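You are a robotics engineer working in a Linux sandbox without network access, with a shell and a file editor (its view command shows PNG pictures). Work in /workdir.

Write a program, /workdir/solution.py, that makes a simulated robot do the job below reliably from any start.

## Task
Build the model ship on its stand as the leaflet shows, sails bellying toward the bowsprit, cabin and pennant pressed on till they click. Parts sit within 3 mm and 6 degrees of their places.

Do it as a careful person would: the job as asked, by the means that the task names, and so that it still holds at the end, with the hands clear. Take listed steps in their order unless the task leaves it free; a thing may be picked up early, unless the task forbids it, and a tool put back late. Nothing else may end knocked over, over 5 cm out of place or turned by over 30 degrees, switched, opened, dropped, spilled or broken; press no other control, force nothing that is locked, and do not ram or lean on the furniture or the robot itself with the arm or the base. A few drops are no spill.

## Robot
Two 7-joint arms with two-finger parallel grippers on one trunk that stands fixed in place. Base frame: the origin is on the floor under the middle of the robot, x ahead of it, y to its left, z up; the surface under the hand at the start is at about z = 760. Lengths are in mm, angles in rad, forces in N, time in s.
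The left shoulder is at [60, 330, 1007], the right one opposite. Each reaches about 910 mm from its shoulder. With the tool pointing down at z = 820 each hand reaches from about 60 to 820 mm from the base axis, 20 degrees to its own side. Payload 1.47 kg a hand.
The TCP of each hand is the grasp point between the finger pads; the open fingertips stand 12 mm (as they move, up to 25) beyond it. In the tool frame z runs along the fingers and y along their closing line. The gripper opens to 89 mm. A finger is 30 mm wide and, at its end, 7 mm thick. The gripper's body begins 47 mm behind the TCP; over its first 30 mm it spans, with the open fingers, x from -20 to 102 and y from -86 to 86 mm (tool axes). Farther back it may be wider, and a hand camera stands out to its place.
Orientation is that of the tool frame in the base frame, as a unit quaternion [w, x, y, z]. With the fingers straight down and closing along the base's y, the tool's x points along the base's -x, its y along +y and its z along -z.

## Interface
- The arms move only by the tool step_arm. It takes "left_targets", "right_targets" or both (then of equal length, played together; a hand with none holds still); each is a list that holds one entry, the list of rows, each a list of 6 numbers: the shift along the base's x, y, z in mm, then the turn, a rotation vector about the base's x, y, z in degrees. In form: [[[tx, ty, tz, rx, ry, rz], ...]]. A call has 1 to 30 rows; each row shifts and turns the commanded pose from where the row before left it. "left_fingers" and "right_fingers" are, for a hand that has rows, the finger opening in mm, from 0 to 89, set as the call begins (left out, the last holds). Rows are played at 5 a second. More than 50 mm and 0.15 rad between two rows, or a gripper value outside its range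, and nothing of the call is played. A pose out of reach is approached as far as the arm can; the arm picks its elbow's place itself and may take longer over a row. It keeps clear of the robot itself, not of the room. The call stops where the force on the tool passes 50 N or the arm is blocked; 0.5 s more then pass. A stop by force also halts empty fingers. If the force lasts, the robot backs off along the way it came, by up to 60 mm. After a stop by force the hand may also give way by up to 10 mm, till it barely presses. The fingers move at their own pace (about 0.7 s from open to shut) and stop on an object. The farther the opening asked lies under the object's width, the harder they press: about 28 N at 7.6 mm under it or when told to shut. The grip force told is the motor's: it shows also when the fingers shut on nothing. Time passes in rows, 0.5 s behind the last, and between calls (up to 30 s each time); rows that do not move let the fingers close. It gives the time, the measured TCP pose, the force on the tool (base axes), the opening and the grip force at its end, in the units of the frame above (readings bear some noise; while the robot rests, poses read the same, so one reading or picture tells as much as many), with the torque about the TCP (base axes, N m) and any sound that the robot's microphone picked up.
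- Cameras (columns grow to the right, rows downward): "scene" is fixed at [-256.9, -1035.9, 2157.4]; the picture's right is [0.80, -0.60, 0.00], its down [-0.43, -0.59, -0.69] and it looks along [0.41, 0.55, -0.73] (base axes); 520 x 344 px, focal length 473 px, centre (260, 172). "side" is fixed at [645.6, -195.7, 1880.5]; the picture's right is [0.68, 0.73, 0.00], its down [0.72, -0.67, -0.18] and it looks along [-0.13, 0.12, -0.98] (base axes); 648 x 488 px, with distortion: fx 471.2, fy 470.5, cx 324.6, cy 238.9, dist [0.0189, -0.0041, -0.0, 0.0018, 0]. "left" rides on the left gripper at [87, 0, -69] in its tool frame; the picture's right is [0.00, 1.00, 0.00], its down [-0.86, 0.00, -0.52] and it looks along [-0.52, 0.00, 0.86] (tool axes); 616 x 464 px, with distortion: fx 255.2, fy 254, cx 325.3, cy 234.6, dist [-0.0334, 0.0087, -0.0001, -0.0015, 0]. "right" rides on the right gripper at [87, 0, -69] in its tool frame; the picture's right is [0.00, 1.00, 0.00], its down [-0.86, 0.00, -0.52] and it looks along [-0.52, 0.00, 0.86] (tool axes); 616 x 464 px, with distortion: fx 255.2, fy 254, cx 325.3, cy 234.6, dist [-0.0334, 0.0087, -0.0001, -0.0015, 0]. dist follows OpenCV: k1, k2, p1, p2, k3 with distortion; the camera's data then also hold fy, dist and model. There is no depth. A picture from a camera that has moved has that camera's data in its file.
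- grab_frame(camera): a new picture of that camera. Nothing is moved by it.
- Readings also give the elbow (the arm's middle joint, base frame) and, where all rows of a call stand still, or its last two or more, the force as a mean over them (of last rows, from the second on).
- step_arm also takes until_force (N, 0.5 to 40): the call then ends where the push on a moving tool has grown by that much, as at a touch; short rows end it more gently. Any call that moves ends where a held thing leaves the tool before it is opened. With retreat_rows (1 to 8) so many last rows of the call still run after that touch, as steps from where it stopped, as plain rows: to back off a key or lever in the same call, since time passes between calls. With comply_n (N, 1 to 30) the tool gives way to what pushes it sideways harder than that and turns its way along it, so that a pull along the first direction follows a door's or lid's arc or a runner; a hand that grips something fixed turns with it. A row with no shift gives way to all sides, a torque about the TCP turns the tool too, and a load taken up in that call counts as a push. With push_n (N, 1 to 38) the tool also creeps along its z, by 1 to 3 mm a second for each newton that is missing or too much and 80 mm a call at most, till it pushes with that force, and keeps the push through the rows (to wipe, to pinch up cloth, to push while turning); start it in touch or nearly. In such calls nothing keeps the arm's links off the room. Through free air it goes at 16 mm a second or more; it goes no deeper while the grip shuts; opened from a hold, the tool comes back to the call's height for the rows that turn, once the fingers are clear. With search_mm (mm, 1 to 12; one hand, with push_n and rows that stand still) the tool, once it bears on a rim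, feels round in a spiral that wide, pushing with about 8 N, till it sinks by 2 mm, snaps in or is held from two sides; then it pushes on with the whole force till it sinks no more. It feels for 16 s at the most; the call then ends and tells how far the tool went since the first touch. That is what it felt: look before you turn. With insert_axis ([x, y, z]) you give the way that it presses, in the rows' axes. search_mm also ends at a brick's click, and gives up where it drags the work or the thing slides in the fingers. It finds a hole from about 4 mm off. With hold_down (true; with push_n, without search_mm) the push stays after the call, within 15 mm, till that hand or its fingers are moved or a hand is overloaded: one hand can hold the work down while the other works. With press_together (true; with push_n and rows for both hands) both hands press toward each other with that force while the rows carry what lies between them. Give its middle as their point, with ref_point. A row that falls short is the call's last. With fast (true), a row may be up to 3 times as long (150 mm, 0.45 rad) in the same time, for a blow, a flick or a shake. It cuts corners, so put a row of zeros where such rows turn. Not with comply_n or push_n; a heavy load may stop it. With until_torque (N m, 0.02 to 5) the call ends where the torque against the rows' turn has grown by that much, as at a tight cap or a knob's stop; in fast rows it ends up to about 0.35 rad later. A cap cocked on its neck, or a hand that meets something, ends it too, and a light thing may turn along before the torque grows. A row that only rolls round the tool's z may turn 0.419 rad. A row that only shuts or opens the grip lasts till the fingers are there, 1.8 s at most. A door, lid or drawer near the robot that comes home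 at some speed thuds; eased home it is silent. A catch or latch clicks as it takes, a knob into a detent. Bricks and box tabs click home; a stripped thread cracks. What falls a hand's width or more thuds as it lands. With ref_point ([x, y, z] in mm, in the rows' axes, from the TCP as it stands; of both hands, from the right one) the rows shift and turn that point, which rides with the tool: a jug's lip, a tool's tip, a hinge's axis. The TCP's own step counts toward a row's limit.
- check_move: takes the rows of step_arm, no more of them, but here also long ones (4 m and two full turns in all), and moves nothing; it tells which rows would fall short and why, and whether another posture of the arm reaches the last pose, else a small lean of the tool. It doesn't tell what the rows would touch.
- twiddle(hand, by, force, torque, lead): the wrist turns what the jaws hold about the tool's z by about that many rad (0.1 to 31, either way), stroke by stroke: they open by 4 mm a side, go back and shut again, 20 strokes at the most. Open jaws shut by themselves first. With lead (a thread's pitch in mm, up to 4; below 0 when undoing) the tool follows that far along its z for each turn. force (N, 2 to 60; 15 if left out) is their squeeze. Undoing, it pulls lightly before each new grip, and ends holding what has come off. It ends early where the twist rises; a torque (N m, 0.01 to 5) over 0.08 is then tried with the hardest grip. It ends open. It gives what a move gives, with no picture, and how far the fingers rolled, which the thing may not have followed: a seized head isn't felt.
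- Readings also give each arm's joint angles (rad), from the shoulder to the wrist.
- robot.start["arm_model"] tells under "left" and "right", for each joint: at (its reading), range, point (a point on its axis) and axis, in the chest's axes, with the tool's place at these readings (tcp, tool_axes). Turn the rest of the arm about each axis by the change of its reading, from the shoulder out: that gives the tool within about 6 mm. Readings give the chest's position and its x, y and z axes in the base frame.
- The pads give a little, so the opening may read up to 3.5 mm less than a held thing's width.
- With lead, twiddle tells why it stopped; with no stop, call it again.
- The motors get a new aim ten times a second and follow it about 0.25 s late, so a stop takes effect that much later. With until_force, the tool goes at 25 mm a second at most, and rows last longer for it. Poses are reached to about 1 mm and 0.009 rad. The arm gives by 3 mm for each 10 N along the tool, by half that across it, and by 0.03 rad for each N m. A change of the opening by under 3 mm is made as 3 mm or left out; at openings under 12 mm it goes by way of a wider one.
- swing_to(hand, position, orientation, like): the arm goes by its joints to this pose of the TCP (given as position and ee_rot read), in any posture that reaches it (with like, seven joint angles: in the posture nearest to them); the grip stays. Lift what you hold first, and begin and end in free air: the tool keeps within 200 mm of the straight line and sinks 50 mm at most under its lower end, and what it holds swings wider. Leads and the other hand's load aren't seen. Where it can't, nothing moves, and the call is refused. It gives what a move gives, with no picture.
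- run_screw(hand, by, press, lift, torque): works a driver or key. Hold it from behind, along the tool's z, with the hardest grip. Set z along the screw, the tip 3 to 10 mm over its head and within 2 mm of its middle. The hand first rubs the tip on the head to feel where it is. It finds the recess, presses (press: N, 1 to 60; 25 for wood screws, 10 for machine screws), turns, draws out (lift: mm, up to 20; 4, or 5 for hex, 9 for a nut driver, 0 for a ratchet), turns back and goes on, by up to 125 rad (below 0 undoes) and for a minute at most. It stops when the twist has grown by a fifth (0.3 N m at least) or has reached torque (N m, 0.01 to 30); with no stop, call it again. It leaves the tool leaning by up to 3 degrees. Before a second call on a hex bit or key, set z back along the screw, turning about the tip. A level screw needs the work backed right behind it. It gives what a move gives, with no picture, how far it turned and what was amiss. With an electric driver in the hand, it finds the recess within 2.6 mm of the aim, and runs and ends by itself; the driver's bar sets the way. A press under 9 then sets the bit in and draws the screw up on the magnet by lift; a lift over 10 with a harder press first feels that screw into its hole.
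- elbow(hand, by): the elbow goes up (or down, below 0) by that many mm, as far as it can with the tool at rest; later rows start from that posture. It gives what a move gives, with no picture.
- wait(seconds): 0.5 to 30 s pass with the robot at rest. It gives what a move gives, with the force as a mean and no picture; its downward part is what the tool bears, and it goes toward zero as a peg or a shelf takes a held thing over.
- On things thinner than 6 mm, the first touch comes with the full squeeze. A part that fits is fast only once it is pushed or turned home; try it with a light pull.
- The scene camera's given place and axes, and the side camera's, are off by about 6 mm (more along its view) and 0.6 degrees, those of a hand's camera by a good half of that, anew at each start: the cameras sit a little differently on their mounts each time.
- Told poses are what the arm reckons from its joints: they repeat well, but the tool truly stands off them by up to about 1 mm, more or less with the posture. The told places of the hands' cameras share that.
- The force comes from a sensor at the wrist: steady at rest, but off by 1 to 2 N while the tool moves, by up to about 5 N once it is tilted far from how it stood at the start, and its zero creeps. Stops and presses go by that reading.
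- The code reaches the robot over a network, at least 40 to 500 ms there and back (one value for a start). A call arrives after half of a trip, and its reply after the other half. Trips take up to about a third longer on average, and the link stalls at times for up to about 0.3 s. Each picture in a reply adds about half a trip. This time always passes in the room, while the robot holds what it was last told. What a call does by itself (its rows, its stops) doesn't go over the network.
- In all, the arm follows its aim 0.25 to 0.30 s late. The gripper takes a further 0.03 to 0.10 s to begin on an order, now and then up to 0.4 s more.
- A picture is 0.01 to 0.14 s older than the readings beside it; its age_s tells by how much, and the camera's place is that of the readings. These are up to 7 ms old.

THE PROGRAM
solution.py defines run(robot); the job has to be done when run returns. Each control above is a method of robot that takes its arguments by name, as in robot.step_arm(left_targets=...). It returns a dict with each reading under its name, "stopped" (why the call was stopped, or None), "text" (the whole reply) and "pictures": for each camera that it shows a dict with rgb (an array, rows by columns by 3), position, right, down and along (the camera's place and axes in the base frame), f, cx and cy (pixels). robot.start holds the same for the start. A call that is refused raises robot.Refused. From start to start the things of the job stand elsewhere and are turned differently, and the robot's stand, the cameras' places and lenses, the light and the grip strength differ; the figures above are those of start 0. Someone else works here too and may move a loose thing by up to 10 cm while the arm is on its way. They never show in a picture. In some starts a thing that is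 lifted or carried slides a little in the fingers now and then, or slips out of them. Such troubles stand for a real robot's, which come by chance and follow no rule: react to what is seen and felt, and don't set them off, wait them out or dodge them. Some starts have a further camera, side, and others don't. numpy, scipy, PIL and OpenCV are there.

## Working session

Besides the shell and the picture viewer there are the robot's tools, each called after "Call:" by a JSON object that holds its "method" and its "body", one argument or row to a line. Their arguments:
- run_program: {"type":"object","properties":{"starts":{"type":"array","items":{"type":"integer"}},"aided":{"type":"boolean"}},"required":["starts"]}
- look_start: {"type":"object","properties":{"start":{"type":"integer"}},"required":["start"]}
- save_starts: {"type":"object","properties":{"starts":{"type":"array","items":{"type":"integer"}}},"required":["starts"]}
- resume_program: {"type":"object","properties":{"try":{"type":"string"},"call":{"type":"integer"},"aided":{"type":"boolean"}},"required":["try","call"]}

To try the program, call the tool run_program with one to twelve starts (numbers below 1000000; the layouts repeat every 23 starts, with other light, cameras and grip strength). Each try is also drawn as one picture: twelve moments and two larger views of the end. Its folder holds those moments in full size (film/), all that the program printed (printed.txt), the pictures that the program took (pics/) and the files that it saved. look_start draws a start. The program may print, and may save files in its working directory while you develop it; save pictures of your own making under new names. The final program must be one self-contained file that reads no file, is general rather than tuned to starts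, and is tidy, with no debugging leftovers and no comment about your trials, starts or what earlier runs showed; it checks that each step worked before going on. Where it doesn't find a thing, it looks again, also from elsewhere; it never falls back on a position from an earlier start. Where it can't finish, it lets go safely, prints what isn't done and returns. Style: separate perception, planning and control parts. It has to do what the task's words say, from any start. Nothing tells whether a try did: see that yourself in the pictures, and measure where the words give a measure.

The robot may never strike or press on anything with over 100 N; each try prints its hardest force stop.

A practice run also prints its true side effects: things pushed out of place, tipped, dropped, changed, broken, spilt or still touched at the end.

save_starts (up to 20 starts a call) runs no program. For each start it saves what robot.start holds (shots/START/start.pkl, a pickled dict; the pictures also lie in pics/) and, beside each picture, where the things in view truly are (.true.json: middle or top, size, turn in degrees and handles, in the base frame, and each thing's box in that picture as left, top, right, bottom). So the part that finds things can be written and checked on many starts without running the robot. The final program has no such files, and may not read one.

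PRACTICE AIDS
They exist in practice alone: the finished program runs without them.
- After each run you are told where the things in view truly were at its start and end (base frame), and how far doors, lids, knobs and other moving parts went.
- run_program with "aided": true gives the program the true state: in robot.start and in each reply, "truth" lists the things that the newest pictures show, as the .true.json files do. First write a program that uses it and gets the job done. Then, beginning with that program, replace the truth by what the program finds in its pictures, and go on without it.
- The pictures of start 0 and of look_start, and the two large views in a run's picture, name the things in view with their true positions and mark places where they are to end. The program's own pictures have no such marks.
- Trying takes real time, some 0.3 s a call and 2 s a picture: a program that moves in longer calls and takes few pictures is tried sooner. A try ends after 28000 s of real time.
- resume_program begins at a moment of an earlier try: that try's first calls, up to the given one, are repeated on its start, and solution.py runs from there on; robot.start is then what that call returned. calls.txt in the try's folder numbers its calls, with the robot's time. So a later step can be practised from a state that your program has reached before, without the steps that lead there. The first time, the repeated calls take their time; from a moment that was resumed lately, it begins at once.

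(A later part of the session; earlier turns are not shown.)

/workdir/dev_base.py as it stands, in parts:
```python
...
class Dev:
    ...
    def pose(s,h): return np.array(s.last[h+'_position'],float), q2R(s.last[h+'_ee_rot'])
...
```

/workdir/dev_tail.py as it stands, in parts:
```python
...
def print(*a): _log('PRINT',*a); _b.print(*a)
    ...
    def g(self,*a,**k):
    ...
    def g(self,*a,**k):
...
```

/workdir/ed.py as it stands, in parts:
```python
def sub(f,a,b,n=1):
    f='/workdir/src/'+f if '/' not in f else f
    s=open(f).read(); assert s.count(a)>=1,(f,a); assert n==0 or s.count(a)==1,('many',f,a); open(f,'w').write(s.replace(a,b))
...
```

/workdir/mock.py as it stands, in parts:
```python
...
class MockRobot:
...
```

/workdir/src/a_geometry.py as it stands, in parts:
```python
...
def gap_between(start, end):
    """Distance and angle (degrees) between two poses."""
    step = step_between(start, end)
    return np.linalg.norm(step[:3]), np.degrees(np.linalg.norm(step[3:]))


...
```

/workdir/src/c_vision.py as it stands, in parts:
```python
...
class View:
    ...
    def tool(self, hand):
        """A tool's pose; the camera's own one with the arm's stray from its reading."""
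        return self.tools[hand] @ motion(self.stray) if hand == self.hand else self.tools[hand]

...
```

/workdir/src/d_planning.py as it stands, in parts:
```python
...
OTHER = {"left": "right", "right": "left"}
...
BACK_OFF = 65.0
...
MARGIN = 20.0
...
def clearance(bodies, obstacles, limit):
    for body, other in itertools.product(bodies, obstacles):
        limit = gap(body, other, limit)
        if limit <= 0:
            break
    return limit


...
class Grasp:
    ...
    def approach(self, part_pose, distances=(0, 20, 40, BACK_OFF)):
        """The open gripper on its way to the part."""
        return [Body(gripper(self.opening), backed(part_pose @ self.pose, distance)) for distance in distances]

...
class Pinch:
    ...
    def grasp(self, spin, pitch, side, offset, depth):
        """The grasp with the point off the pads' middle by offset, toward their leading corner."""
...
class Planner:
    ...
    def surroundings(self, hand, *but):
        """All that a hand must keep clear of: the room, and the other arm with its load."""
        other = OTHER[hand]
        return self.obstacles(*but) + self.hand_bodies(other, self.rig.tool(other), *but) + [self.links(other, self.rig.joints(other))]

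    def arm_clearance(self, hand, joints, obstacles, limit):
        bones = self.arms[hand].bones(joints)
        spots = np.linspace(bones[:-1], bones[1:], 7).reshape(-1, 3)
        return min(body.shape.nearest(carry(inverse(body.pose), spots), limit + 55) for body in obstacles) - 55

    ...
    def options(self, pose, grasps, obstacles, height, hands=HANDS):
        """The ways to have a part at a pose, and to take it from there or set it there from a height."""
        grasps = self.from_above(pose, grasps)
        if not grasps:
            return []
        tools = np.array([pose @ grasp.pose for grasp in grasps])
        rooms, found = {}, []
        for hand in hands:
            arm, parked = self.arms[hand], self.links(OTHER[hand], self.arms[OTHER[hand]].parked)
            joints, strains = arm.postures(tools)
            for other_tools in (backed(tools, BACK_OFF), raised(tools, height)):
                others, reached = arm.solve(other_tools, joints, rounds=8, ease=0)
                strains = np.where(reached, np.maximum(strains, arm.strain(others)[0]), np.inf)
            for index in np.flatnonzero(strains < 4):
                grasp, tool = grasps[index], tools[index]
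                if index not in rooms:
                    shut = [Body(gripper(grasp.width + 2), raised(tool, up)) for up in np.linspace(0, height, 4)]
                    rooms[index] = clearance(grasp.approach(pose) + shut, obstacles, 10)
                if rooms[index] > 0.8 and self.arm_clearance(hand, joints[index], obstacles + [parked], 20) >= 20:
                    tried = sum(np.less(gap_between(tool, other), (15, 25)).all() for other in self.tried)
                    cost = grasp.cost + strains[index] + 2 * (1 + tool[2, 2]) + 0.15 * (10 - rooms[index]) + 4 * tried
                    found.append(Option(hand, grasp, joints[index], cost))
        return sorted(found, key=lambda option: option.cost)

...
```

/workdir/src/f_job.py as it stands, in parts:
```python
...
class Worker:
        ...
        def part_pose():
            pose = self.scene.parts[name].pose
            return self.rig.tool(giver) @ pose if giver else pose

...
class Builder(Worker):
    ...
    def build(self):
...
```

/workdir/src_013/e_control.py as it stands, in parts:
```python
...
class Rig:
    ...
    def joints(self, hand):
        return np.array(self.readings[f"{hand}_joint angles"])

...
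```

```bash
cd /workdir && sed -n 1,260p src/f_job.py
```

```text
SURVEY = {"left": ((470, 110, 1020), (610, 110, 1000), (610, 340, 1000), (470, 340, 1020)),
          "right": ((470, -130, 1020), (610, -130, 1000), (610, -420, 1000), (470, -420, 1020))}
ASIDE = (420, -380, 1040)
SHUT = 1.2
DECK_GRIP = (28, 0, DECK)
FEELERS = 2.2 * np.array([(0, 0), (0, 0), (0, 1), (0, -1), (1, 0), (-1, 0), (1, 1), (-1, -1), (1, -1), (-1, 1)])


class Worker:
    """The skills of the two hands: moving about, looking, taking, putting down and pressing."""

    def __init__(self, robot):
        self.rig, self.scene = Rig(robot), Scene()
        self.planner = Planner(robot.start, self.scene, self.rig)
        self.grasps = {}

    # ---- moving about

    def go(self, hand, joints):
        """Takes an arm to a posture along a free path, in short swings."""
        arm = self.planner.arms[hand]
        entry = self.planner.way_out(hand, joints)
        self.rig.slide(hand, arm.tool_at(self.planner.way_out(hand, self.rig.joints(hand))), 15, near=3)
        for via in self.planner.path(hand, entry):
            start = self.rig.joints(hand)
            hops = int(np.abs((via - start) / ([0.9] * 6 + [2.0])).max()) + 1
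            for posture in np.linspace(start, via, hops + 1)[1:]:
                self.rig.swing(hand, arm.tool_at(posture), posture)
        self.rig.slide(hand, arm.tool_at(joints), 15, near=3)
        self.check_load(hand)

    def go_to(self, hand, tool, like):
        """Takes a hand to a pose, in a posture like the given one."""
        self.go(hand, self.planner.arms[hand].solve(tool, like, rounds=10, ease=0)[0][0])

    def park(self, hand):
        joints = self.planner.parking(hand)
        if np.abs(joints - self.rig.joints(hand)).max() > 0.2:
            self.go(hand, joints)

    def open_wide(self, hand):
        """Opens empty fingers out of the camera's view, if there is room."""
        wide = Body(gripper(OPEN), self.rig.tool(hand))
        if self.rig.opening(hand) < OPEN - 2 and clearance([wide], self.planner.surroundings(hand), 5) >= 5:
            self.rig.fingers(hand, OPEN)

    def check_load(self, hand):
        name = self.scene.load(hand)
        if name and self.rig.opening(hand) < SHUT:
            self.scene.lose(name, carry(self.rig.tool(hand), self.scene.middle(name)))
            raise Setback(f"the {name} slipped out of the hand")

    def free_hands(self):
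        return [hand for hand in HANDS if not self.scene.load(hand)]

    # ---- looking

    def survey(self):
        """Looks over the table with both hands, learns their cameras, and finds the things."""
        views = []
        self.rig.line("right", shift(*ASIDE) @ DOWN, 45)
        for hand in HANDS:
            own = []
            for place in SURVEY[hand]:
                self.rig.line(hand, shift(*place) @ DOWN, 45)
                own.append(self.rig.view(hand))
            self.rig.aims[hand] = self.rig.tool(hand)
            self.rig.cameras[hand].balance(own)
            calibrate_on_fingers(self.rig.cameras[hand], own)
            views += own
        self.scene.survey(views)

    def glances(self, hand, aside=40):
        """Views from beside where a hand is, as far as there is room, and last one from there."""
        here, views = self.rig.aims[hand], []
        for tool in (here @ shift(y=aside), here @ shift(y=-aside), here @ shift(x=aside), backed(here, aside)):
            if len(views) < 2 and self.planner.can_slide(hand, tool, 10):
                self.rig.slide(hand, tool)
                views.append(self.rig.view(hand))
        self.rig.slide(hand, here)
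        return views + [self.rig.view(hand)]

    def look_at(self, point, distance, count):
        """Views of a point from different sides, by the free hand that is nearer to it."""
        views = []
        for hand in sorted(self.free_hands(), key=lambda hand: -SIDES[hand] * point[1])[:1]:
            if not self.scene.load(OTHER[hand]):
                self.park(OTHER[hand])
            for _ in range(count):
                self.open_wide(hand)
                joints = self.planner.vantage(hand, point, distance, views)
                if joints is not None:
                    self.go(hand, joints)
                    views.append(self.rig.view(hand))
        return views

    def find(self, name, place):
        """Looks for a part round a place and, failing that, all over the table."""
        place = np.r_[np.clip(place[0], self.scene.front + 30, self.scene.back), place[1], BOARD + 20]
        views = self.look_at(place, 270, 3)
        if self.scene.locate(name, views, around(place, 220)):
            return
        middle = (self.scene.front + self.scene.back) / 2
        for y in range(-600, 601, 200):
            views += self.look_at(np.array([middle, y, BOARD]), 300, 2)
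        if not self.scene.locate(name, views, WHOLE_TABLE):
            raise Setback(f"the {name} is nowhere to be seen")

    def find_ship(self):
        """Looks at the ship from several sides; gives the views."""
        ship = self.scene.ship()
        views = self.look_at(carry(ship.pose, ship.shape.centre), 290, 3)
        if not self.scene.locate_ship(views):
            raise Setback("the ship is not where it was")
        return views

    # ---- taking and putting down

    def take(self, name, option):
        """Takes a part, from where it lies or from the other hand, unless a close look calls for a new plan."""
        hand, grasp, giver = option.hand, option.grasp, self.scene.parts[name].hand

        def part_pose():
            pose = self.scene.parts[name].pose
            return self.rig.tool(giver) @ pose if giver else pose

        planned = part_pose() @ grasp.pose
        self.planner.tried.append(planned)
        self.rig.fingers(hand, grasp.opening)
        self.go_to(hand, backed(planned, BACK_OFF), option.joints)
        self.open_wide(hand)
        views = self.glances(hand)
        if giver:
            self.check_load(giver)
            self.scene.track(name, views)
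        elif self.scene.locate(name, views):
            self.scene.review(name, views)
        else:
            self.scene.lose(name, self.scene.middle(name))
            raise Setback(f"the {name} is not where it was")
        tool = part_pose() @ grasp.pose
        room = clearance(grasp.approach(part_pose()), self.planner.surroundings(hand, name), 1)
        if room < 0 or np.greater(gap_between(planned, tool), (12, 15)).any():
            self.planner.tried.pop()
            return
        self.grip(name, hand, grasp, tool)
        if giver:
            self.let_go(giver, self.grasps[name])
        else:
            self.rig.slide(hand, raised(tool, LIFT), 8)
        self.grasps[name] = replace(grasp, width=self.rig.opening(hand))
        self.check_load(hand)
        self.scene.track(name, [self.rig.view(hand)])

    def grip(self, name, hand, grasp, tool):
        """Feels its way to the tool's pose and shuts the fingers on the part there."""
        self.rig.fingers(hand, grasp.opening)
        self.rig.slide(hand, backed(tool, BACK_OFF))
        arrived = self.rig.touch(hand, tool, 4, 2.5) < 3
        if arrived:
            self.rig.fingers(hand, 0)
        if not arrived or abs(self.rig.opening(hand) - grasp.width) > min(3.5, grasp.width - SHUT):
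            self.let_go(hand, grasp)
            raise Setback(f"the fingers did not get hold of the {name}")
        self.scene.parts[name] = Body(SHAPES[name], inverse(self.rig.tool(hand)) @ tool @ inverse(grasp.pose), hand)

    def let_go(self, hand, grasp):
        self.rig.fingers(hand, grasp.opening)
        self.rig.slide(hand, backed(self.rig.tool(hand), BACK_OFF), 10)

    def release(self, name):
        """Leaves a held part where it is."""
        hand, pose = self.scene.parts[name].hand, self.scene.parts[name].pose
        self.rig.slide(hand, self.rig.tool(hand))
        self.scene.parts[name] = Body(SHAPES[name], self.rig.tool(hand) @ pose)
        self.let_go(hand, self.grasps[name])

    def holding(self, name):
        part = self.scene.parts[name]
        return Option(part.hand, replace(self.grasps[name], pose=inverse(part.pose)), self.rig.joints(part.hand), 0.0)

    def set_down(self, name, option, pose):
        """Sets a held part down at a pose, and looks how it has come to lie."""
        hand = option.hand
        self.go_to(hand, raised(pose, HOVER) @ option.grasp.pose, option.joints)
        self.scene.track(name, [self.rig.view(hand)])
        tool = pose @ inverse(self.scene.parts[name].pose)
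        self.rig.slide(hand, raised(tool, 12))
        self.rig.touch(hand, raised(tool, -10), 6 if name == "stand" else 2.5, 1.0)
        self.release(name)
        self.open_wide(hand)
        if not self.scene.locate(name, self.glances(hand)):
            self.scene.lose(name, self.scene.middle(name))
            raise Setback(f"the {name} is not where it was put")

    # ---- fitting and pressing

    def over_seat(self, name, height):
        """The tool's pose that has a held part so high over its seat."""
        return raised(self.scene.seat(name), height) @ inverse(self.scene.parts[name].pose)

    def line_up(self, name, option):
        """Brings a held part just over its seat, unless a close look calls for a new plan."""
        hand, depth = option.hand, DEPTHS[name]
        for last in (False, True):
            planned = self.over_seat(name, depth + HOVER)
            self.go_to(hand, planned, option.joints)
            views = self.glances(hand, 55 if name == "hull" else 35)
            self.scene.track(name, views[-1:])
            if self.scene.locate_ship(views) or last:
                break
            self.park(hand)
            self.find_ship()
            self.park(OTHER[hand])
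        self.scene.align(name, views)
        if np.greater(gap_between(planned, self.over_seat(name, depth + HOVER)), (12, 10)).any():
            return False
        self.rig.slide(hand, self.over_seat(name, depth + 8))
        self.scene.align(name, views[:-1] + [self.rig.view(hand)])
        return True

    def insert(self, name):
        """Lowers a held part onto its seat, feeling round for it if need be; tells whether it went in.

        A camera tells least along its line of sight. So if the part meets the rim higher or lower
        than expected, the aim is moved along that line.
        """
        hand, depth, aim = self.scene.parts[name].hand, DEPTHS[name], self.over_seat(name, 0)
        sight = (self.scene.seat(name) - raised(aim, depth) @ self.rig.cameras[hand].seat)[:3, 3]
        for index, offset in enumerate(FEELERS):
            seated = shift(*offset) @ aim
            self.rig.slide(hand, raised(seated, depth + 5))
            for force in (4, 7):
                self.rig.touch(hand, raised(seated, -6), force, 0.8)
                height = self.rig.tool(hand)[2, 3] - seated[2, 3]
                if abs(height) < (2.5 if force < 7 else 0.5 * depth):
                    return True
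            self.rig.slide(hand, raised(seated, max(height, depth) + 5), 8)
            if not index:
                aim = shift(*np.clip(sight / sight[2] * (height - depth), -3, 3)) @ aim
        self.rig.slide(hand, self.over_seat(name, depth + HOVER), 10)
        return False

    def poke(self, hand, name, point):
        """Sets a hand's shut fingertips on a point of a part; gives the force that it read before."""
        options = self.planner.pokings(hand, name, point)
        if not options:
            raise Setback(f"there is no way to press on the {name}")
        tool = self.scene.parts[name].pose @ options[0].grasp.pose
        self.rig.fingers(hand, 0)
        self.go_to(hand, raised(tool, 30), options[0].joints)
        self.rig.slide(hand, raised(tool, 5), 10)
        free = self.rig.force(hand)
        if self.rig.touch(hand, raised(tool, -8), 2.5, 1.0) < 1.5:
            raise Setback(f"the fingertips did not meet the {name}")
        return free

    def press_home(self, name, hand, force):
```

```bash
cd /workdir && sed -n 261,490p src/f_job.py; cat dev_tail.py mock.py
```

```text
        """Presses on a part's top till it clicks. For the cabin the other hand holds the hull down on its stand."""
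        pokes = [(hand, name, (0, 0, SHAPES[name].corners[:, 2].max()), force)]
        if name == "cabin":
            pokes.append((OTHER[hand], "hull", DECK_GRIP, 0.55 * force))
        frees = {presser: self.poke(presser, part, point) for presser, part, point, _ in pokes}
        starts = {presser: self.rig.tool(presser) for presser in frees}
        for presser, _, _, push in reversed(pokes):
            self.rig.press(presser, push, starts[presser][2, 3] - 6, frees[presser], 1.5 if presser == hand else 2.5)
        for presser, start in starts.items():
            self.rig.slide(presser, raised(start, 30), 8)
        self.park(OTHER[hand])
        self.rig.slide(hand, backed(self.rig.tool(hand), 40))


# ======================================================================================
# The job
# ======================================================================================

PATIENCE = 25
# The pushes with which a part that should click is pressed, one after the other.
PUSHES = {"cabin": (32, 36, 40), "pennant": (18, 26)}


class Builder(Worker):
    """Carries out the leaflet's steps, checking each, and takes up again where one went wrong."""

    def __init__(self, robot):
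        super().__init__(robot)
        self.clicked, self.presses, self.misses, self.moves = set(), Counter(), Counter(), Counter()
        self.berth = None

    # ---- getting parts into the right hand

    def lay_aside(self, name):
        """Moves a part to a free spot."""
        for _ in range(4):
            if not self.scene.parts[name].hand:
                picking = self.planner.relay(name, self.berth)
                self.park(OTHER[picking.hand])
                self.take(name, picking)
        if not self.scene.parts[name].hand:
            raise Setback(f"the {name} could not be picked up")
        held = self.holding(name)
        way = self.planner.layby(name, held, self.berth)
        self.park(OTHER[held.hand])
        self.set_down(name, *way)

    def bring(self, name, goal):
        """Gets a part into a hand that can put it at its goal; gives how that hand does it."""
        for _ in range(10):
            part = self.scene.parts[name]
            if part.hand:
                held = self.holding(name)
                ways = [(option, end) for end in goals_of(name, goal)
                        for option in self.planner.mountings(name, end, [held.grasp], [held.hand])]
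                if ways:
                    option, end = min(ways, key=lambda way: way[0].cost)
                    part.pose = part.pose @ inverse(end) @ goal
                    self.park(OTHER[held.hand])
                    return replace(option, grasp=self.holding(name).grasp)
                meeting = self.planner.handover(name, goal, [held]).meeting
                if meeting:
                    self.park(OTHER[held.hand])
                    self.go(held.hand, meeting.joints)
                    self.take(name, meeting.taking)
                else:
                    self.lay_aside(name)
            elif covers := self.planner.covers(name):
                self.lay_aside(covers[0])
            elif picking := self.planner.fetching(name, goal).picking:
                self.park(OTHER[picking.hand])
                self.take(name, picking)
            else:
                self.unblock(name, goal)
        raise Setback(f"the {name} could not be brought")

    def unblock(self, name, goal):
        """For a part that cannot be brought from where it lies: looks again, then moves it or its neighbour."""
        self.find(name, self.scene.middle(name))
        if self.planner.fetching(name, goal).picking:
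            return
        gaps = {other: gap(self.scene.parts[name], self.scene.parts[other], 80) for other in self.scene.loose(name)}
        if self.planner.pickings(name, 3000) or min(gaps.values(), default=80) >= 80:
            self.lay_aside(name)
        else:
            self.lay_aside(min(gaps, key=gaps.get))

    def clear_for(self, name):
        """With both hands free: moves other parts that are in the ship's way, or that it would block."""
        if len(self.free_hands()) == 2:
            for other in dict.fromkeys(self.planner.intruders(self.berth) + self.planner.cornered(self.berth)):
                if other != name and self.moves[other] < 2:
                    self.moves[other] += 1
                    self.lay_aside(other)

    # ---- the steps

    def place_stand(self):
        """Sets the stand where both arms can work on it, and clears the room that the ship needs."""
        self.berth = self.planner.berth()
        self.clear_for("stand")
        self.set_down("stand", self.bring("stand", self.berth), self.berth)
        if np.greater(gap_between(self.berth, self.scene.parts["stand"].pose), (25, 10)).any() or lean(self.scene.parts["stand"].pose) > 2:
            raise Setback("the stand does not stand as it was put")
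        self.scene.built.append("stand")

    def put_on(self, name):
        """Fits a part onto the ship; after a miss with a second look, after two with a new grasp."""
        self.berth = self.scene.parts["stand"].pose
        self.clear_for(name)
        if self.misses[name] % 3 == 2:
            self.misses[name] += 1
            self.lay_aside(name)
        option = self.bring(name, self.scene.seat(name))
        hand, clicks = option.hand, self.rig.clicks
        if not self.line_up(name, option):
            raise Setback(f"the {name} or the ship has shifted")
        free = self.rig.force(hand)
        if not self.insert(name):
            self.misses[name] += 1
            raise Setback(f"the {name} did not go in")
        if name == "pennant" and self.rig.clicks == clicks:
            self.rig.press(hand, PUSHES[name][0], self.rig.tool(hand)[2, 3] - 7, free, 1.0)
        self.scene.built.append(name)
        self.clicked = self.clicked | {name} if self.rig.clicks > clicks else self.clicked - {name}
        self.presses[name] = 0
        self.release(name)
        self.check(name, hand)

    def make_fast(self, name):
        """Presses a part that has not clicked yet."""
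        hand, clicks = "left" if name == "cabin" else "right", self.rig.clicks
        self.presses[name] += 1
        self.park(OTHER[hand])
        try:
            self.press_home(name, hand, PUSHES[name][self.presses[name] - 1])
        finally:
            self.clicked |= {name} if self.rig.clicks > clicks else set()
        self.check(name, hand)

    def check(self, name, hand):
        self.open_wide(hand)
        views = self.glances(hand)
        self.scene.locate_ship(views)
        self.confirm(name, views)

    def confirm(self, name, views):
        """Makes sure that a part sits on its seat, with more views if these leave doubt; if not, it is to be fitted anew."""
        if self.scene.judge(name, views):
            return
        views = self.look_at(self.scene.middle(name), 200, 3)
        self.scene.locate_ship(views)
        seated = self.scene.judge(name, views)
        if seated is None:
            self.scene.lose(name, self.scene.middle(name))
        elif not seated:
            self.scene.unbuild(name)
        if not seated:
            raise Setback(f"the {name} does not sit in its place")

    def inspect(self):
        views = self.find_ship()
        for name in ORDER[1:]:
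            self.confirm(name, views)

    def advance(self):
        """Does the next thing that is due; tells whether the ship is finished."""
        for name in ORDER:
            if name not in self.scene.parts:
                self.find(name, self.scene.lost[name])
            elif name not in self.scene.built:
                self.put_on(name) if name in BASES else self.place_stand()
            elif name in PUSHES and name not in self.clicked and self.presses[name] < len(PUSHES[name]):
                self.make_fast(name)
            else:
                continue
            return False
        self.inspect()
        return True

    def recover(self):
        """After a setback: finds out what the hands still hold, and keeps only the part that is due."""
        self.rig.call("wait", seconds=1.0)
        for hand in HANDS:
            with suppress(Setback):
                self.check_load(hand)
        due = next((name for name in ORDER if name not in self.scene.built), None)
        for name in [self.scene.load(hand) for hand in HANDS]:
            if name not in (None, due):
                self.lay_aside(name)

    def finish(self):
        """Puts down what is still held, clears the hands and tells what is not done."""
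        for hand in HANDS:
            with suppress(Setback):
                if self.scene.load(hand):
                    self.lay_aside(self.scene.load(hand))
        for hand in HANDS * 2:
            with suppress(Setback):
                self.park(hand)
        undone = [f"the {name} is not fitted" for name in ORDER if name not in self.scene.built]
        undone += [f"the {name} did not click" for name in PUSHES if name in self.scene.built and name not in self.clicked]
        print("Not done: " + "; ".join(undone) + "." if undone else "The ship is built.")

    def build(self):
        self.survey()
        setbacks, troubled = 0, False
        while setbacks < PATIENCE:
            try:
                if troubled:
                    self.recover()
                troubled = False
                if self.advance():
                    break
            except Setback as setback:
                print(f"Setback: {setback}.")
                setbacks, troubled = setbacks + 1, True
        self.finish()


def run(robot):
    Builder(robot).build()

# ---------------------------------------------------------------- development only
import time as _time, pickle as _pickle, traceback as _tb, builtins as _b
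np.set_printoptions(precision=1, suppress=True, linewidth=200)
_CAP=950; PATIENCE=6
_LOG=[]; _FITS=[]; _VIEWS=[]; _N=[0]; _T=[0.0]; _DEPTH=[0]; _TRUTH={}; _STATES={}; _B=[None]; _START={}
def _log(*a): _LOG.append('%3d %5.0f '%(_N[0],_T[0])+' '*_DEPTH[0]+' '.join(str(x) for x in a))
def print(*a): _log('PRINT',*a); _b.print(*a)
_call=Rig.call
def _c(self,control,**k):
    _N[0]+=1
    if _N[0]>_CAP: raise SystemExit('call cap')
    try: r=_call(self,control,**k)
    except Setback as e: _log('REFUSED',e); raise
    _T[0]=r.get('time',_T[0])
    for t in r.get('truth') or []: _TRUTH.setdefault(_N[0],{})[t['name']]=t
    if control not in('grab_frame','wait') or 'heard' in r:
        h=k.get('hand') or ('left' if 'left_targets' in k else 'right' if 'right_targets' in k else None)
        extra={a:b for a,b in k.items() if 'targets' not in a and a not in('hand','position','orientation','like')}
        odd={a:b for a,b in r.items() if not a.startswith(('left','right','chest','stopped')) and a not in('time','text','stopped','pictures','truth')}
        hs=[h] if h else HANDS
        _log('.',control[:5],*[x for h in hs for x in(h[0].upper(),np.array(self.readings[h+'_position']),'F',self.force(h),'w',self.opening(h))],extra or '',odd or '',(r['stopped'] or '').replace('the force on the tool changed by as much as was asked','TOUCH')[15:70],
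             'q off %.2f'%abs(self.joints(h)-k['like']).max() if control=='swing_to' and abs(self.joints(h)-k['like']).max()>0.1 else '')
    return r
Rig.call=_c
_vi=View.__init__
def _v(self,camera,rgb,tools,openings):
    _vi(self,camera,rgb,tools,openings); self.index=len(_VIEWS)
    _VIEWS.append(dict(png=cv2.imencode('.png',rgb[:,:,::-1])[1],hand=self.hand,tools=tools,openings=openings,call=_N[0]))
View.__init__=_v
def _dump(parts): return {n:(b.pose.copy(),b.hand) for n,b in parts.items()}
def _cams(): return {h:(c.error,c.gain,c.certainty) for h,c in _B[0].rig.cameras.items()}
_Q=[]
_ex=examine
def examine(*a,**k):
    r=_ex(*a,**k); _Q.append(r); return r
def _see(name):
    f=getattr(Scene,name)
    def g(self,*a,**k):
        views=next(x for x in a if isinstance(x,list)); before=_dump(self.parts); t=_time.process_time(); _Q.clear(); built=list(self.built); r=f(self,*a,**k); after=_dump(self.parts)
        names=[x for x in a if isinstance(x,str)] or (['stand'] if name=='locate_ship' else [])
        if name=='measure': names=list(r); after.update({n:(s.body.pose.copy(),s.body.hand) for n,s in r.items()}); q=' '.join('q%.2f/%d'%(s.share,s.count) for s in r.values()); names=names+['stand']
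        elif _Q: s=best_of(_Q); q='q0 %.2f best %.2f/%d n%d'%(_Q[0].share,s.share,s.count,len(_Q))
        else: q=''
        _FITS.append(dict(views=[v.index for v in views],before=before,after=after,names=names,built=built,strays=[v.stray for v in views],cams=_cams(),call=_N[0],kind=name))
        d=['%s %s'%(n,step_between(before[n][0],after[n][0])*[1,1,1,57,57,57] if n in before and n in after and before[n][1]==after[n][1] else (_show(after[n][0]),round(lean(after[n][0]))) if n in after else None) for n in names]
        _log('FIT%d'%(len(_FITS)-1),name,'v%s'%str([v.index for v in views]).replace(' ',''),r if name.startswith('loc') else '',q,*d,'%.0fs'%(_time.process_time()-t) if _time.process_time()-t>2 else ''); return r
    setattr(Scene,name,g)
for _n in 'locate locate_ship track measure'.split(): _see(_n)
_ju=Scene.judge
def _j(self,name,views):
    r=_ju(self,name,views); F=_FITS[-1]['after']; _log('JUDGE',name,r,'off seat',step_between(np.eye(4),inverse(F[BASES[name]][0]@SEATS[name])@F[name][0])*[1,1,1,57,57,57]); return r
Scene.judge=_j
def _show(x):
    if isinstance(x,Option): return '<%s w%.0f at%s z%s y%s c%.1f>'%(x.hand,x.grasp.width,x.grasp.pose[:3,3].round(),x.grasp.pose[:3,2],x.grasp.pose[:3,1],x.cost)
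    if isinstance(x,np.ndarray) and x.shape==(4,4): return '%s h%.0f'%(x[:3,3].round(),heading(x))
    return x if isinstance(x,(str,int,float)) else ''
def _trace(cls,name):
    f=getattr(cls,name)
    def g(self,*a,**k):
        if cls is Planner:
            t=_time.process_time(); r=f(self,*a,**k)
            if _time.process_time()-t>2: _log(name,_show(a[0]),'%.0fs'%(_time.process_time()-t))
            return r
        _B[0]=self; sc=self.scene
        _log(name.upper(),*[_show(x) for x in a]); _DEPTH[0]+=1
        _STATES.setdefault(_N[0],dict(step=name,parts=_dump(sc.parts),lost=dict(sc.lost),built=list(sc.built),boards=[b.pose for b in sc.boards],back=sc.back,berth=self.berth,
             grasps={n:vars(x).copy() for n,x in self.grasps.items()},cams=_cams(),readings={k:x for k,x in self.rig.readings.items() if k not in('pictures','truth','text')},tried=list(self.planner.tried),
             book=[self.clicked.copy(),self.presses.copy(),self.misses.copy(),self.moves.copy()]))
        try: return f(self,*a,**k)
        except Setback as e:
            if not hasattr(e,'seen'): e.seen=1; _log('RAISED',e,[x.name for x in _tb.extract_tb(e.__traceback__)][1:])
            raise
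        finally: _DEPTH[0]-=1
    setattr(cls,name,g)
for _n in 'survey take set_down put_on place_stand line_up insert release find look_at find_ship recover poke make_fast inspect lay_aside unblock finish'.split(): _trace(Builder,_n)
for _n in 'fetching handover path layby relay cornered'.split(): _trace(Planner,_n)
_run=run
def run(robot):
    _START.update({k:v for k,v in robot.start.items() if k!='pictures'},pictures={h:robot.start['pictures'][h] for h in HANDS} if 'left' in robot.start.get('pictures',{}) else {})
    try: _run(robot)
    except BaseException: _log(_tb.format_exc()); _b.print(_tb.format_exc()[-600:])
    finally:
        _log('cpu %.0f'%_time.process_time())
        open('log.txt','w').write('\n'.join(_LOG)+'\n'); _pickle.dump(dict(fits=_FITS,views=_VIEWS,truth=_TRUTH,states=_STATES,start=_START),open('dev.pkl','wb'))
"offline test of planning: kinematic robot, perfect perception"
from lib import *
import sys, traceback, lib
from multiprocessing import Pool
class MockRobot:
    class Refused(Exception): pass
    def __init__(s,n):
        s.start=pickle.load(open(f'shots/{n}/start.pkl','rb')); s.arms={h:Arm(s.start,h) for h in HANDS}
        s.q={h:np.array(s.start[h+'_joint angles']) for h in HANDS}; s.w={h:89. for h in HANDS}; s.calls=0; s.width=0
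        for a in s.arms.values(): a.low[6]=-3.3; a.high[6]=3.3; a.low[3]=0.3; a.high[3]=2.9
    def reply(s):
        r=dict(stopped=None,text='',time=0); s.calls+=1
        for h in HANDS:
            T=s.arms[h].forward(s.q[h])[0][0]
            r.update({h+'_position':T[:3,3],h+'_ee_rot':np.roll(Rotation.from_matrix(T[:3,:3]).as_quat(),1),h+'_joint angles':s.q[h],h+'_gripper_width':s.w[h],h+'_force':[0,0,0]})
        return r
    def swing_to(s,hand,position,orientation,like): s.q[hand]=np.array(like); return s.reply()
    def wait(s,seconds): return s.reply()
    def step_arm(s,**k):
        for h in HANDS:
            if h+'_fingers' in k: s.w[h]=k[h+'_fingers'] or s.width
            if h+'_targets' in k:
                T=s.arms[h].forward(s.q[h])[0][0]
                for row in k[h+'_targets'][0]:
                    T=motion(np.r_[row[:3],np.radians(row[3:])],T[:3,3])@T; s.q[h]=s.arms[h].solve(T,s.q[h],rounds=4,ease=0)[0][0]
        return s.reply()
def layout(n): return pickle.load(open(f'v/scene{n%23}.pkl','rb'))
class FakeView:
    def __init__(s,rig,h): s.e=rig.tool(h)@rig.cameras[h].seat
    def eye(s): return s.e
class MockScene(Scene):
    def locate(s,*a,**k): return True
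    locate_ship=review=track=align=judge=locate
class MockBuilder(Builder):
    def __init__(s,r): super().__init__(r); s.scene=s.planner.scene=MockScene(); s.rig.view=lambda h:FakeView(s.rig,h); s.rig.press=s.press; s.rig.touch=s.touch
    def press(s,*a): s.rig.clicks+=1
    def touch(s,h,T,f,p):
        up={0.8:6,1.0:10}.get(p,0); s.rig.slide(h,raised(T,up)); return up
    def survey(s):
        L=layout(s.n); sc=s.scene; sc.furnish([Body(SHAPES['board'],P) for P in L['boards']],L['back'])
        sc.parts.update({k:Body(SHAPES[k],P) for k,P in L['parts'].items()})
        for h in HANDS: s.rig.slide(h,shift(*SURVEY[h][-1])@DOWN,45)
    def take(s,name,o):
        T=s.planner.arms[o.hand].forward(o.joints)[0][0]; g=s.scene.parts[name].hand
        s.note+=' %s:%s%.1f'%(name[:2] if not g else '>',o.hand[0].upper(),o.cost)+('w%d'%o.grasp.width if 'mast' in name and not g else '')+('@%d,%d,%d'%tuple(T[:3,3]) if g else ''); return super().take(name,o)
    def grip(s,name,h,g,T): s.rig.robot.width=g.width; super().grip(name,h,g,T); s.rig.robot.width=0
    def line_up(s,name,o): s.note+='/%.1f'%o.cost; return super().line_up(name,o)
    def lay_aside(s,name,*a): s.note+=' ASIDE('; super().lay_aside(name,*a); s.note+=')'
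def one(n):
    r=MockRobot(n%23); b=MockBuilder(r); b.n=n; b.note=''; t=time.time()
    def pr(x):
        tb=sys.exc_info()[2]; b.note+=' ['+x[:60]+(str([f.name for f in traceback.extract_tb(tb)][3:]) if tb else '')+']'
    lib.print=pr; lib.PATIENCE=3
    try: b.build()
    except Exception as e: b.note+=' CRASH '+traceback.format_exc()[-500:]
    return '%d %s%s %d calls %.0fs'%(n,None if b.berth is None else b.berth[:2,3].round(),b.note.replace('The ship is built.','OK'),r.calls,time.time()-t)
if __name__=='__main__':
    for o in Pool(2).imap(one,[int(a) for a in sys.argv[1:]] or range(23)): print(o,flush=True)
```

```bash
cd /workdir && cat lib.py ed.py rs.py dv.py lg.sh build.sh t17.py; cat > t21.py <<'EOF'
import mock, lib
from mock import *
class B(MockBuilder):
    def take(s,name,o):
        if 'tall' in name:
            sc=s.scene; g=o.grasp
            print(name,o.hand,g.width,g.opening,g.pose[:3,3].round(1))
            r=super().take(name,o)
            if not sc.parts[name].hand:
                for b in s.planner.surroundings(o.hand,name):
                    print('  ',round(clearance(g.approach(sc.parts[name].pose),[b],10),1),b.pose[:3,3].round(), len(b.shape.pieces))
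                print(s.rig.tool(OTHER[o.hand]).round(1))
                raise SystemExit
            return r
        return super().take(name,o)
r=MockRobot(1); b=B(r); b.n=1; b.note=''; b.build()
EOF
export OMP_NUM_THREADS=1 OPENBLAS_NUM_THREADS=1; time python3 t21.py
```

```text
import glob as _g, os as _os
for _f in sorted(_g.glob('/workdir/src/*.py')): exec(compile(open(_f).read(),_f,'exec'))
import pickle,time
from vw import tile
np.set_printoptions(precision=2,suppress=True,linewidth=170)
def qpose(p): return pose_of(p[1],p[0])
def mkviews(S,cams=None):
    cams=cams or {h:Camera(h,s,qpose(s[h+'_pose'])) for s in S[::-1] for h in [s['cam']]}
    V=[View(cams[s['cam']],s['rgb'],{h:qpose(s[h+'_pose']) for h in HANDS},{h:s[h+'_w'] for h in HANDS}) for s in S]
    return V,cams
def overlay(view,bodies,z=3,box=None,scenery=(),outl=None,txt=None,size=None,draw=True,gamma=0.8,hands=False):
    present=list(bodies)+list(scenery)+hands_in(view)
    if hands: bodies=list(bodies)+[b for b in present[-2:] if b.hand==view.hand]
    O=[Outline(view,b,[o for o in present if o is not b],spacing=2.0) for b in bodies]
    for o in O: o.match(2)
    if box is None:
        px=np.vstack([view.pixels(carry(b.seen_from(view),b.shape.corners)) for b in bodies[:1]]); px=np.clip(px,0,view.size)
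        box=np.r_[px.min(0)-8,px.max(0)+8]
    x0,y0,x1,y1=box
    if size:
        z=min(size[0]/(x1-x0),size[1]/(y1-y0)); cx,cy=(x0+x1)/2,(y0+y1)/2; x0,x1=cx-size[0]/z/2,cx+size[0]/z/2; y0,y1=cy-size[1]/z/2,cy+size[1]/z/2
    M=np.array([[-z,0,z*x1],[0,-z,z*y1]],float)
    im=cv2.warpAffine(view.image,M,(int(round((x1-x0)*z)),int(round((y1-y0)*z))),flags=cv2.INTER_CUBIC)
    im=(255*(im.clip(0,255)/255)**gamma).astype(np.uint8)
    if draw:
      for o in O:
        if not len(o.points): continue
        px=view.pixels(carry(o.body.seen_from(view),o.points)); q=px@M[:,:2].T+M[:,2]
        for p,a in zip(q,o.agreement()): cv2.circle(im,(int(p[0]*8),int(p[1]*8)),8,(0,255,0) if a>0.4 else (255,0,255),-1,cv2.LINE_AA,3)
    if txt is not None: cv2.putText(im,str(txt),(4,18),0,0.55,(0,255,255),2)
    return im
def tpose(t,name):
    "upright pose from truth"
    sh=SHAPES[name]; return shift(*t['centre'])@turn(Z,t['yaw'])@shift(*-sh.centre)
TN={'stand':'ship stand','hull':'ship hull','cabin':'stern cabin','bowsprit':'bowsprit','pennant':'pennant cap','tall mast':'tall mast','middle mast':'middle mast','short mast':'short mast'}
def quality(O,body=None):
    a=np.concatenate([o.agreement() for o in O if body is None or o.body is body]+[[]]); return (round(a.mean(),2) if len(a) else 0),len(a)
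def sub(f,a,b,n=1):
    f='/workdir/src/'+f if '/' not in f else f
    s=open(f).read(); assert s.count(a)>=1,(f,a); assert n==0 or s.count(a)==1,('many',f,a); open(f,'w').write(s.replace(a,b))
def cut(f,a,b,new):
    "replace from a up to (not including) b"
    f='/workdir/src/'+f; s=open(f).read(); i=s.index(a); j=s.index(b,i+1); open(f,'w').write(s[:i]+new+s[j:])
A,B,C1,C2,C3,P,E,J='a_geometry.py b_shapes.py c_vision.py c_vision2.py c_vision3.py d_planning.py e_control.py f_job.py'.split()
"restores a dev run's state for offline planning"
from dv import *
import mock
def restore(r,s,call=None,D=None):
    D=D or devrun(r,s); k=max(c for c in D['states'] if call is None or c<=call); S=D['states'][k]
    rob=mock.MockRobot(0); rob.start=D['start']; rob.arms={h:Arm(rob.start,h) for h in HANDS}
    b=Builder(rob); b.rig.readings.update(S['readings']); b.rig.aims={h:b.rig.tool(h) for h in HANDS}
    rob.q={h:b.rig.joints(h) for h in HANDS}; rob.w={h:b.rig.opening(h) for h in HANDS}
    sc=b.scene; sc.furnish([Body(SHAPES['board'],P) for P in S['boards']],S['back']); b.berth=S['berth']; sc.built=list(S['built']); sc.lost=dict(S['lost'])
    sc.parts.update(bodies(S['parts'])); b.grasps={n:Grasp(**g) for n,g in S['grasps'].items()}; b.planner.tried=list(S['tried']); b.clicked,b.presses,b.misses,b.moves=S['book']
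    for h,c in S['cams'].items(): cam=b.rig.cameras[h]; cam.error,cam.gain,cam.certainty=c
    print('state',k,S['step']); return b,D
def show(o): return '<%s w%.0f at%s z%s y%s c%.1f>'%(o.hand,o.grasp.width,o.grasp.pose[:3,3].round(),o.grasp.pose[:3,2],o.grasp.pose[:3,1],o.cost)
"viewing dev runs"
from lib import *
import glob
def devrun(r,s=None):
    f=glob.glob(f'/workdir/runs/{r}_start{"*" if s is None else s}/dev.pkl')[0]; return pickle.load(open(f,'rb'))
def getview(D,i,cams=None):
    v=D['views'][i]; p=cv2.imdecode(v['png'],1)[:,:,::-1].copy(); h=v['hand']; st=D['start']; c=Camera(h,st['pictures'][h],pose_of(Rotation.from_quat(np.roll(st[h+'_ee_rot'],-1)).as_matrix(),st[h+'_position']))
    if cams is None:
        L=[f['cams'] for f in D['fits'] if f['call']>=v['call']] or [f['cams'] for f in D['fits']][-1:]
        cams=L[0] if L else None
    if cams: c.error,c.gain,c.certainty=cams[v['hand']]
    V=View(c,p,v['tools'],v['openings']); V.index=i; return V
def bodies(d): return {n:Body(SHAPES[n],P,h) for n,(P,h) in d.items()}
def fitpics(D,k,names=None,size=(400,330),which=None):
    F=D['fits'][k]; B=bodies({**F['before'],**F['after']}); names=names or [n for n in (F['built'] if F['kind']=='locate_ship' else F['names']) if n in B]; ims=[]
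    for j,(i,st) in enumerate(zip(F['views'],F['strays'])):
        if which is not None and j not in which and j-len(F['views']) not in which: continue
        v=getview(D,i,F['cams']); v.stray=st
        ims.append(overlay(v,[B[n] for n in names],size=size,scenery=[b for n,b in B.items() if n not in names],txt='f%d v%d'%(k,i)))
    return ims
def raw(D,i,box=None,z=1):
    im=cv2.imdecode(D['views'][i]['png'],1)[::-1,::-1,::-1]
    if box: im=im[box[1]:box[3],box[0]:box[2]]
    im=cv2.resize(np.ascontiguousarray(im),None,fx=z,fy=z,interpolation=cv2.INTER_CUBIC); im=(255*(im/255.)**0.8).astype(np.uint8); cv2.putText(im,'v%d'%i,(4,18),0,0.55,(0,255,255),2); return im
#!/bin/bash
# lg.sh run start from to [all]
f=$(ls runs/$1_start$2/log.txt)
if [ -z "$5" ]; then awk -v a=$3 -v b=$4 '$1>=a && $1<=b' $f | grep -v -E '^ *[0-9]+ +[0-9]+ +\. ' | cut -c1-230; else awk -v a=$3 -v b=$4 '$1>=a && $1<=b' $f | cut -c1-200; fi
#!/bin/bash
cd /workdir; cat src/*.py > solution.py; for f in "$@"; do cat $f >> solution.py; done; python3 -m py_compile solution.py && wc -l solution.py
from dv import *
import sys
D=devrun(sys.argv[1],int(sys.argv[2])); ims=[raw(D,int(i)) for i in sys.argv[3:]]
tile(ims,3 if len(ims)>4 else 2)
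tall mast left 16 28 [ -8.6   0.  188.9]
   5.2 [0. 0. 0.] 1
   10 [665. 205. 760.] 1
   10 [ 652. -442.  760.] 1
   10 [665. 205. 760.] 4
   10 [ 652. -442.  760.] 1
   10 [ 835. -126.  760.] 8
   10 [578. -79. 760.] 8
   10 [578. -78. 795.] 10
   10 [578.  16. 839.] 6
   10 [ 578. -170.  839.] 5
   10 [ 630. -376.  781.] 14
   10 [ 737. -373.  787.] 24
   10 [ 735. -225.  760.] 3
   10 [ 400. -560. 1120.] 12
   -9.0 [0. 0. 0.] 5
[[  -0.   -1.   -0.  400.]
 [  -1.   -0.    0. -560.]
 [  -0.    0.   -1. 1120.]
 [   0.    0.    0.    1.]]
real	0m52.386s
user	0m52.145s
sys	0m0.107s
```

```bash
cd /workdir && python3 - <<'EOF'
from ed import *
sub(P,"""                if rooms[index] > 0.8 and self.arm_clearance(hand, joints[index], obstacles + [parked], 20) >= 20:
""","""                if (rooms[index] > 0.8 and clearance(grasp.approach(pose, (0, BACK_OFF)), [parked], MARGIN) >= MARGIN
                        and self.arm_clearance(hand, joints[index], obstacles + [parked], MARGIN) >= MARGIN):
""")
sub(J,"""        room = clearance(grasp.approach(part_pose()), self.planner.surroundings(hand, name), 1)
        if room < 0 or np.greater(gap_between(planned, tool), (12, 15)).any():
            self.planner.tried.pop()
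            return
""","""        if np.greater(gap_between(planned, tool), (12, 15)).any():
            self.planner.tried.pop()
            return
        if clearance(grasp.approach(part_pose()), self.planner.surroundings(hand, name), 1) < 0:
            return
""")
sub('/workdir/mock.py',"'w%d'%o.grasp.width","'w%.1f'%o.grasp.width")
EOF
export OMP_NUM_THREADS=1 OPENBLAS_NUM_THREADS=1; time python3 mock.py 1 4 6 7 11 13
```

```text
1 [578. -79.] ASIDE( pe:R4.1) st:R0.7 hu:L0.1/0.1 ca:L0.1/0.2 bo:L1.6/1.6 ta:L2.5w16.0/1.7 sh:R1.3w7.6 >:L0.2@605,-290,901/0.2 mi:R0.6w7.6 >:L0.7@733,-76,887/0.7 pe:R1.1/1.0 [OK] 296 calls 110s
4 [598. -18.] st:R0.7 hu:L1.3/0.2 ca:L0.1/0.1 bo:L1.6/2.0 ta:R2.4w7.6 >:L0.2@722,-103,919/0.2 sh:R1.4w7.6 >:L0.2@726,41,941/0.2 mi:R3.6w7.6 >:L0.6@596,-233,914/0.6 pe:L4.0 >:R4.4@673,269,887/4.4 [OK] 308 calls 120s
6 [ 567. -100.] st:R0.7 hu:L0.1/0.1 ca:L0.6/0.2 bo:R4.3 >:L1.6@678,98,860/1.6 ta:R2.8w7.6 >:L0.2@689,-124,927/0.2 sh:L1.3w7.6 [Setback: there is no free path.['bring', 'go', 'path']] >:R0.2@738,-131,939/0.2 mi:L1.1w7.6 >:R0.0@550,-445,922/0.0 pe:L2.0/1.8 [OK] 307 calls 167s
7 [568. -93.] st:R0.7 hu:L0.0/0.1 ca:L0.5/0.2 bo:R0.9/0.8 ta:L3.2w7.6 >:R0.0@533,-464,992/0.0 sh:R1.1w7.6 >:L0.2@586,-339,926/0.2 mi:R0.8w7.6 >:L0.7@539,-370,917/0.7 pe:R1.3/1.0 [OK] 289 calls 95s
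11 [ 606. -110.] st:R0.7 hu:L0.2/0.2 ca:L0.2/0.8 bo:R1.8/1.6 ASIDE( mi:R0.3w7.6) ta:R0.9w7.6 >:L0.4@578,-350,889/0.4 sh:R1.2w7.6 >:L0.2@723,19,949/0.2 mi:R0.1w7.6 >:L3.1@540,-391,880/3.1 ASIDE( pe:L3.8) pe:L2.9 >:R3.2@630,155,872/3.2 [OK] 352 calls 149s
13 [538.  84.] ASIDE( ta:R2.4w7.6) ASIDE( sh:R1.2w7.6) st:L0.7 hu:L0.1/0.0 ca:L0.1/0.1 bo:L1.0/0.9 ta:R2.0w16.0/0.3 sh:R0.0w7.6 >:L0.2@657,-220,910/0.2 mi:R0.1w7.6 >:L0.0@697,-2,933/0.0 pe:L1.1/1.0 [OK] 309 calls 150s
real	7m7.895s
user	13m5.589s
sys	0m0.843s
```

```bash
cd /workdir && export OMP_NUM_THREADS=1 OPENBLAS_NUM_THREADS=1; ./lg.sh 014 0 60 140 | head -40; python3 t17.py 014 0 20 21 22 37
```

```text
 66   114   FIT11 locate v[13,14,15] True q0 0.83 best 0.84/856 n2 stand [ 0.5 -0.2  0.7 -0.3 -0.  -0. ] 
 66   114 PUT_ON hull
 66   114  cornered [583. -59. 762.] h-90 4s
 68   121  TAKE hull <left w52 at[-10.   0.  49.] z[ 0.  0. -1.] y[0. 1. 0.] c0.1>
 81   138   FIT12 locate v[16,17,18] True q0 0.86 best 0.86/914 n2 hull [-0.   0.3  0.2 -0.1 -0.2 -0.1] 
 81   138   FIT13 locate v[16,17,18] True q0 0.79 best 0.79/185 n2 cabin [-0.4  0.1 -0.9  0.   0.   0.3] 
 81   138   FIT14 locate v[16,17,18] True q0 0.74 best 0.74/290 n2 bowsprit [-0.1  0.4  0.2 -0.   0.  -0.1] 
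 81   138   FIT15 locate v[16,17,18] True q0 0.58 best 0.62/143 n2 pennant [-0.3  0.3  0.2 -0.  -0.   0.4] 
 89   149   FIT16 track v[19]  q0 0.80 best 0.80/363 n1 hull [ 0.5 -0.3  0.3  0.1  0.  -0.1] 
 89   149  LINE_UP hull <left w55 at[-10.   0.  50.] z[ 0.  0. -1.] y[-0.  1.  0.] c0.1> False
 90   151   RAISED stopped (left hand): the held thing left the tool; the commanded pose is now the measured one ['line_up', 'go_to', 'go', 'swing']
 90   151 PRINT Setback: stopped (left hand): the held thing left the tool; the commanded pose is now the measured one.
 90   151 RECOVER
 91   153 FIND hull 
 91   153  LOOK_AT  270 3
103   170  FIT17 locate v[20,21,22] False q0 0.14 best 0.14/96 n22 hull None 3s
103   170  LOOK_AT  300 2
112   186  LOOK_AT  300 2
118   192  LOOK_AT  300 2
124   198  LOOK_AT  300 2
131   207  LOOK_AT  300 2
137   215  LOOK_AT  300 2
```

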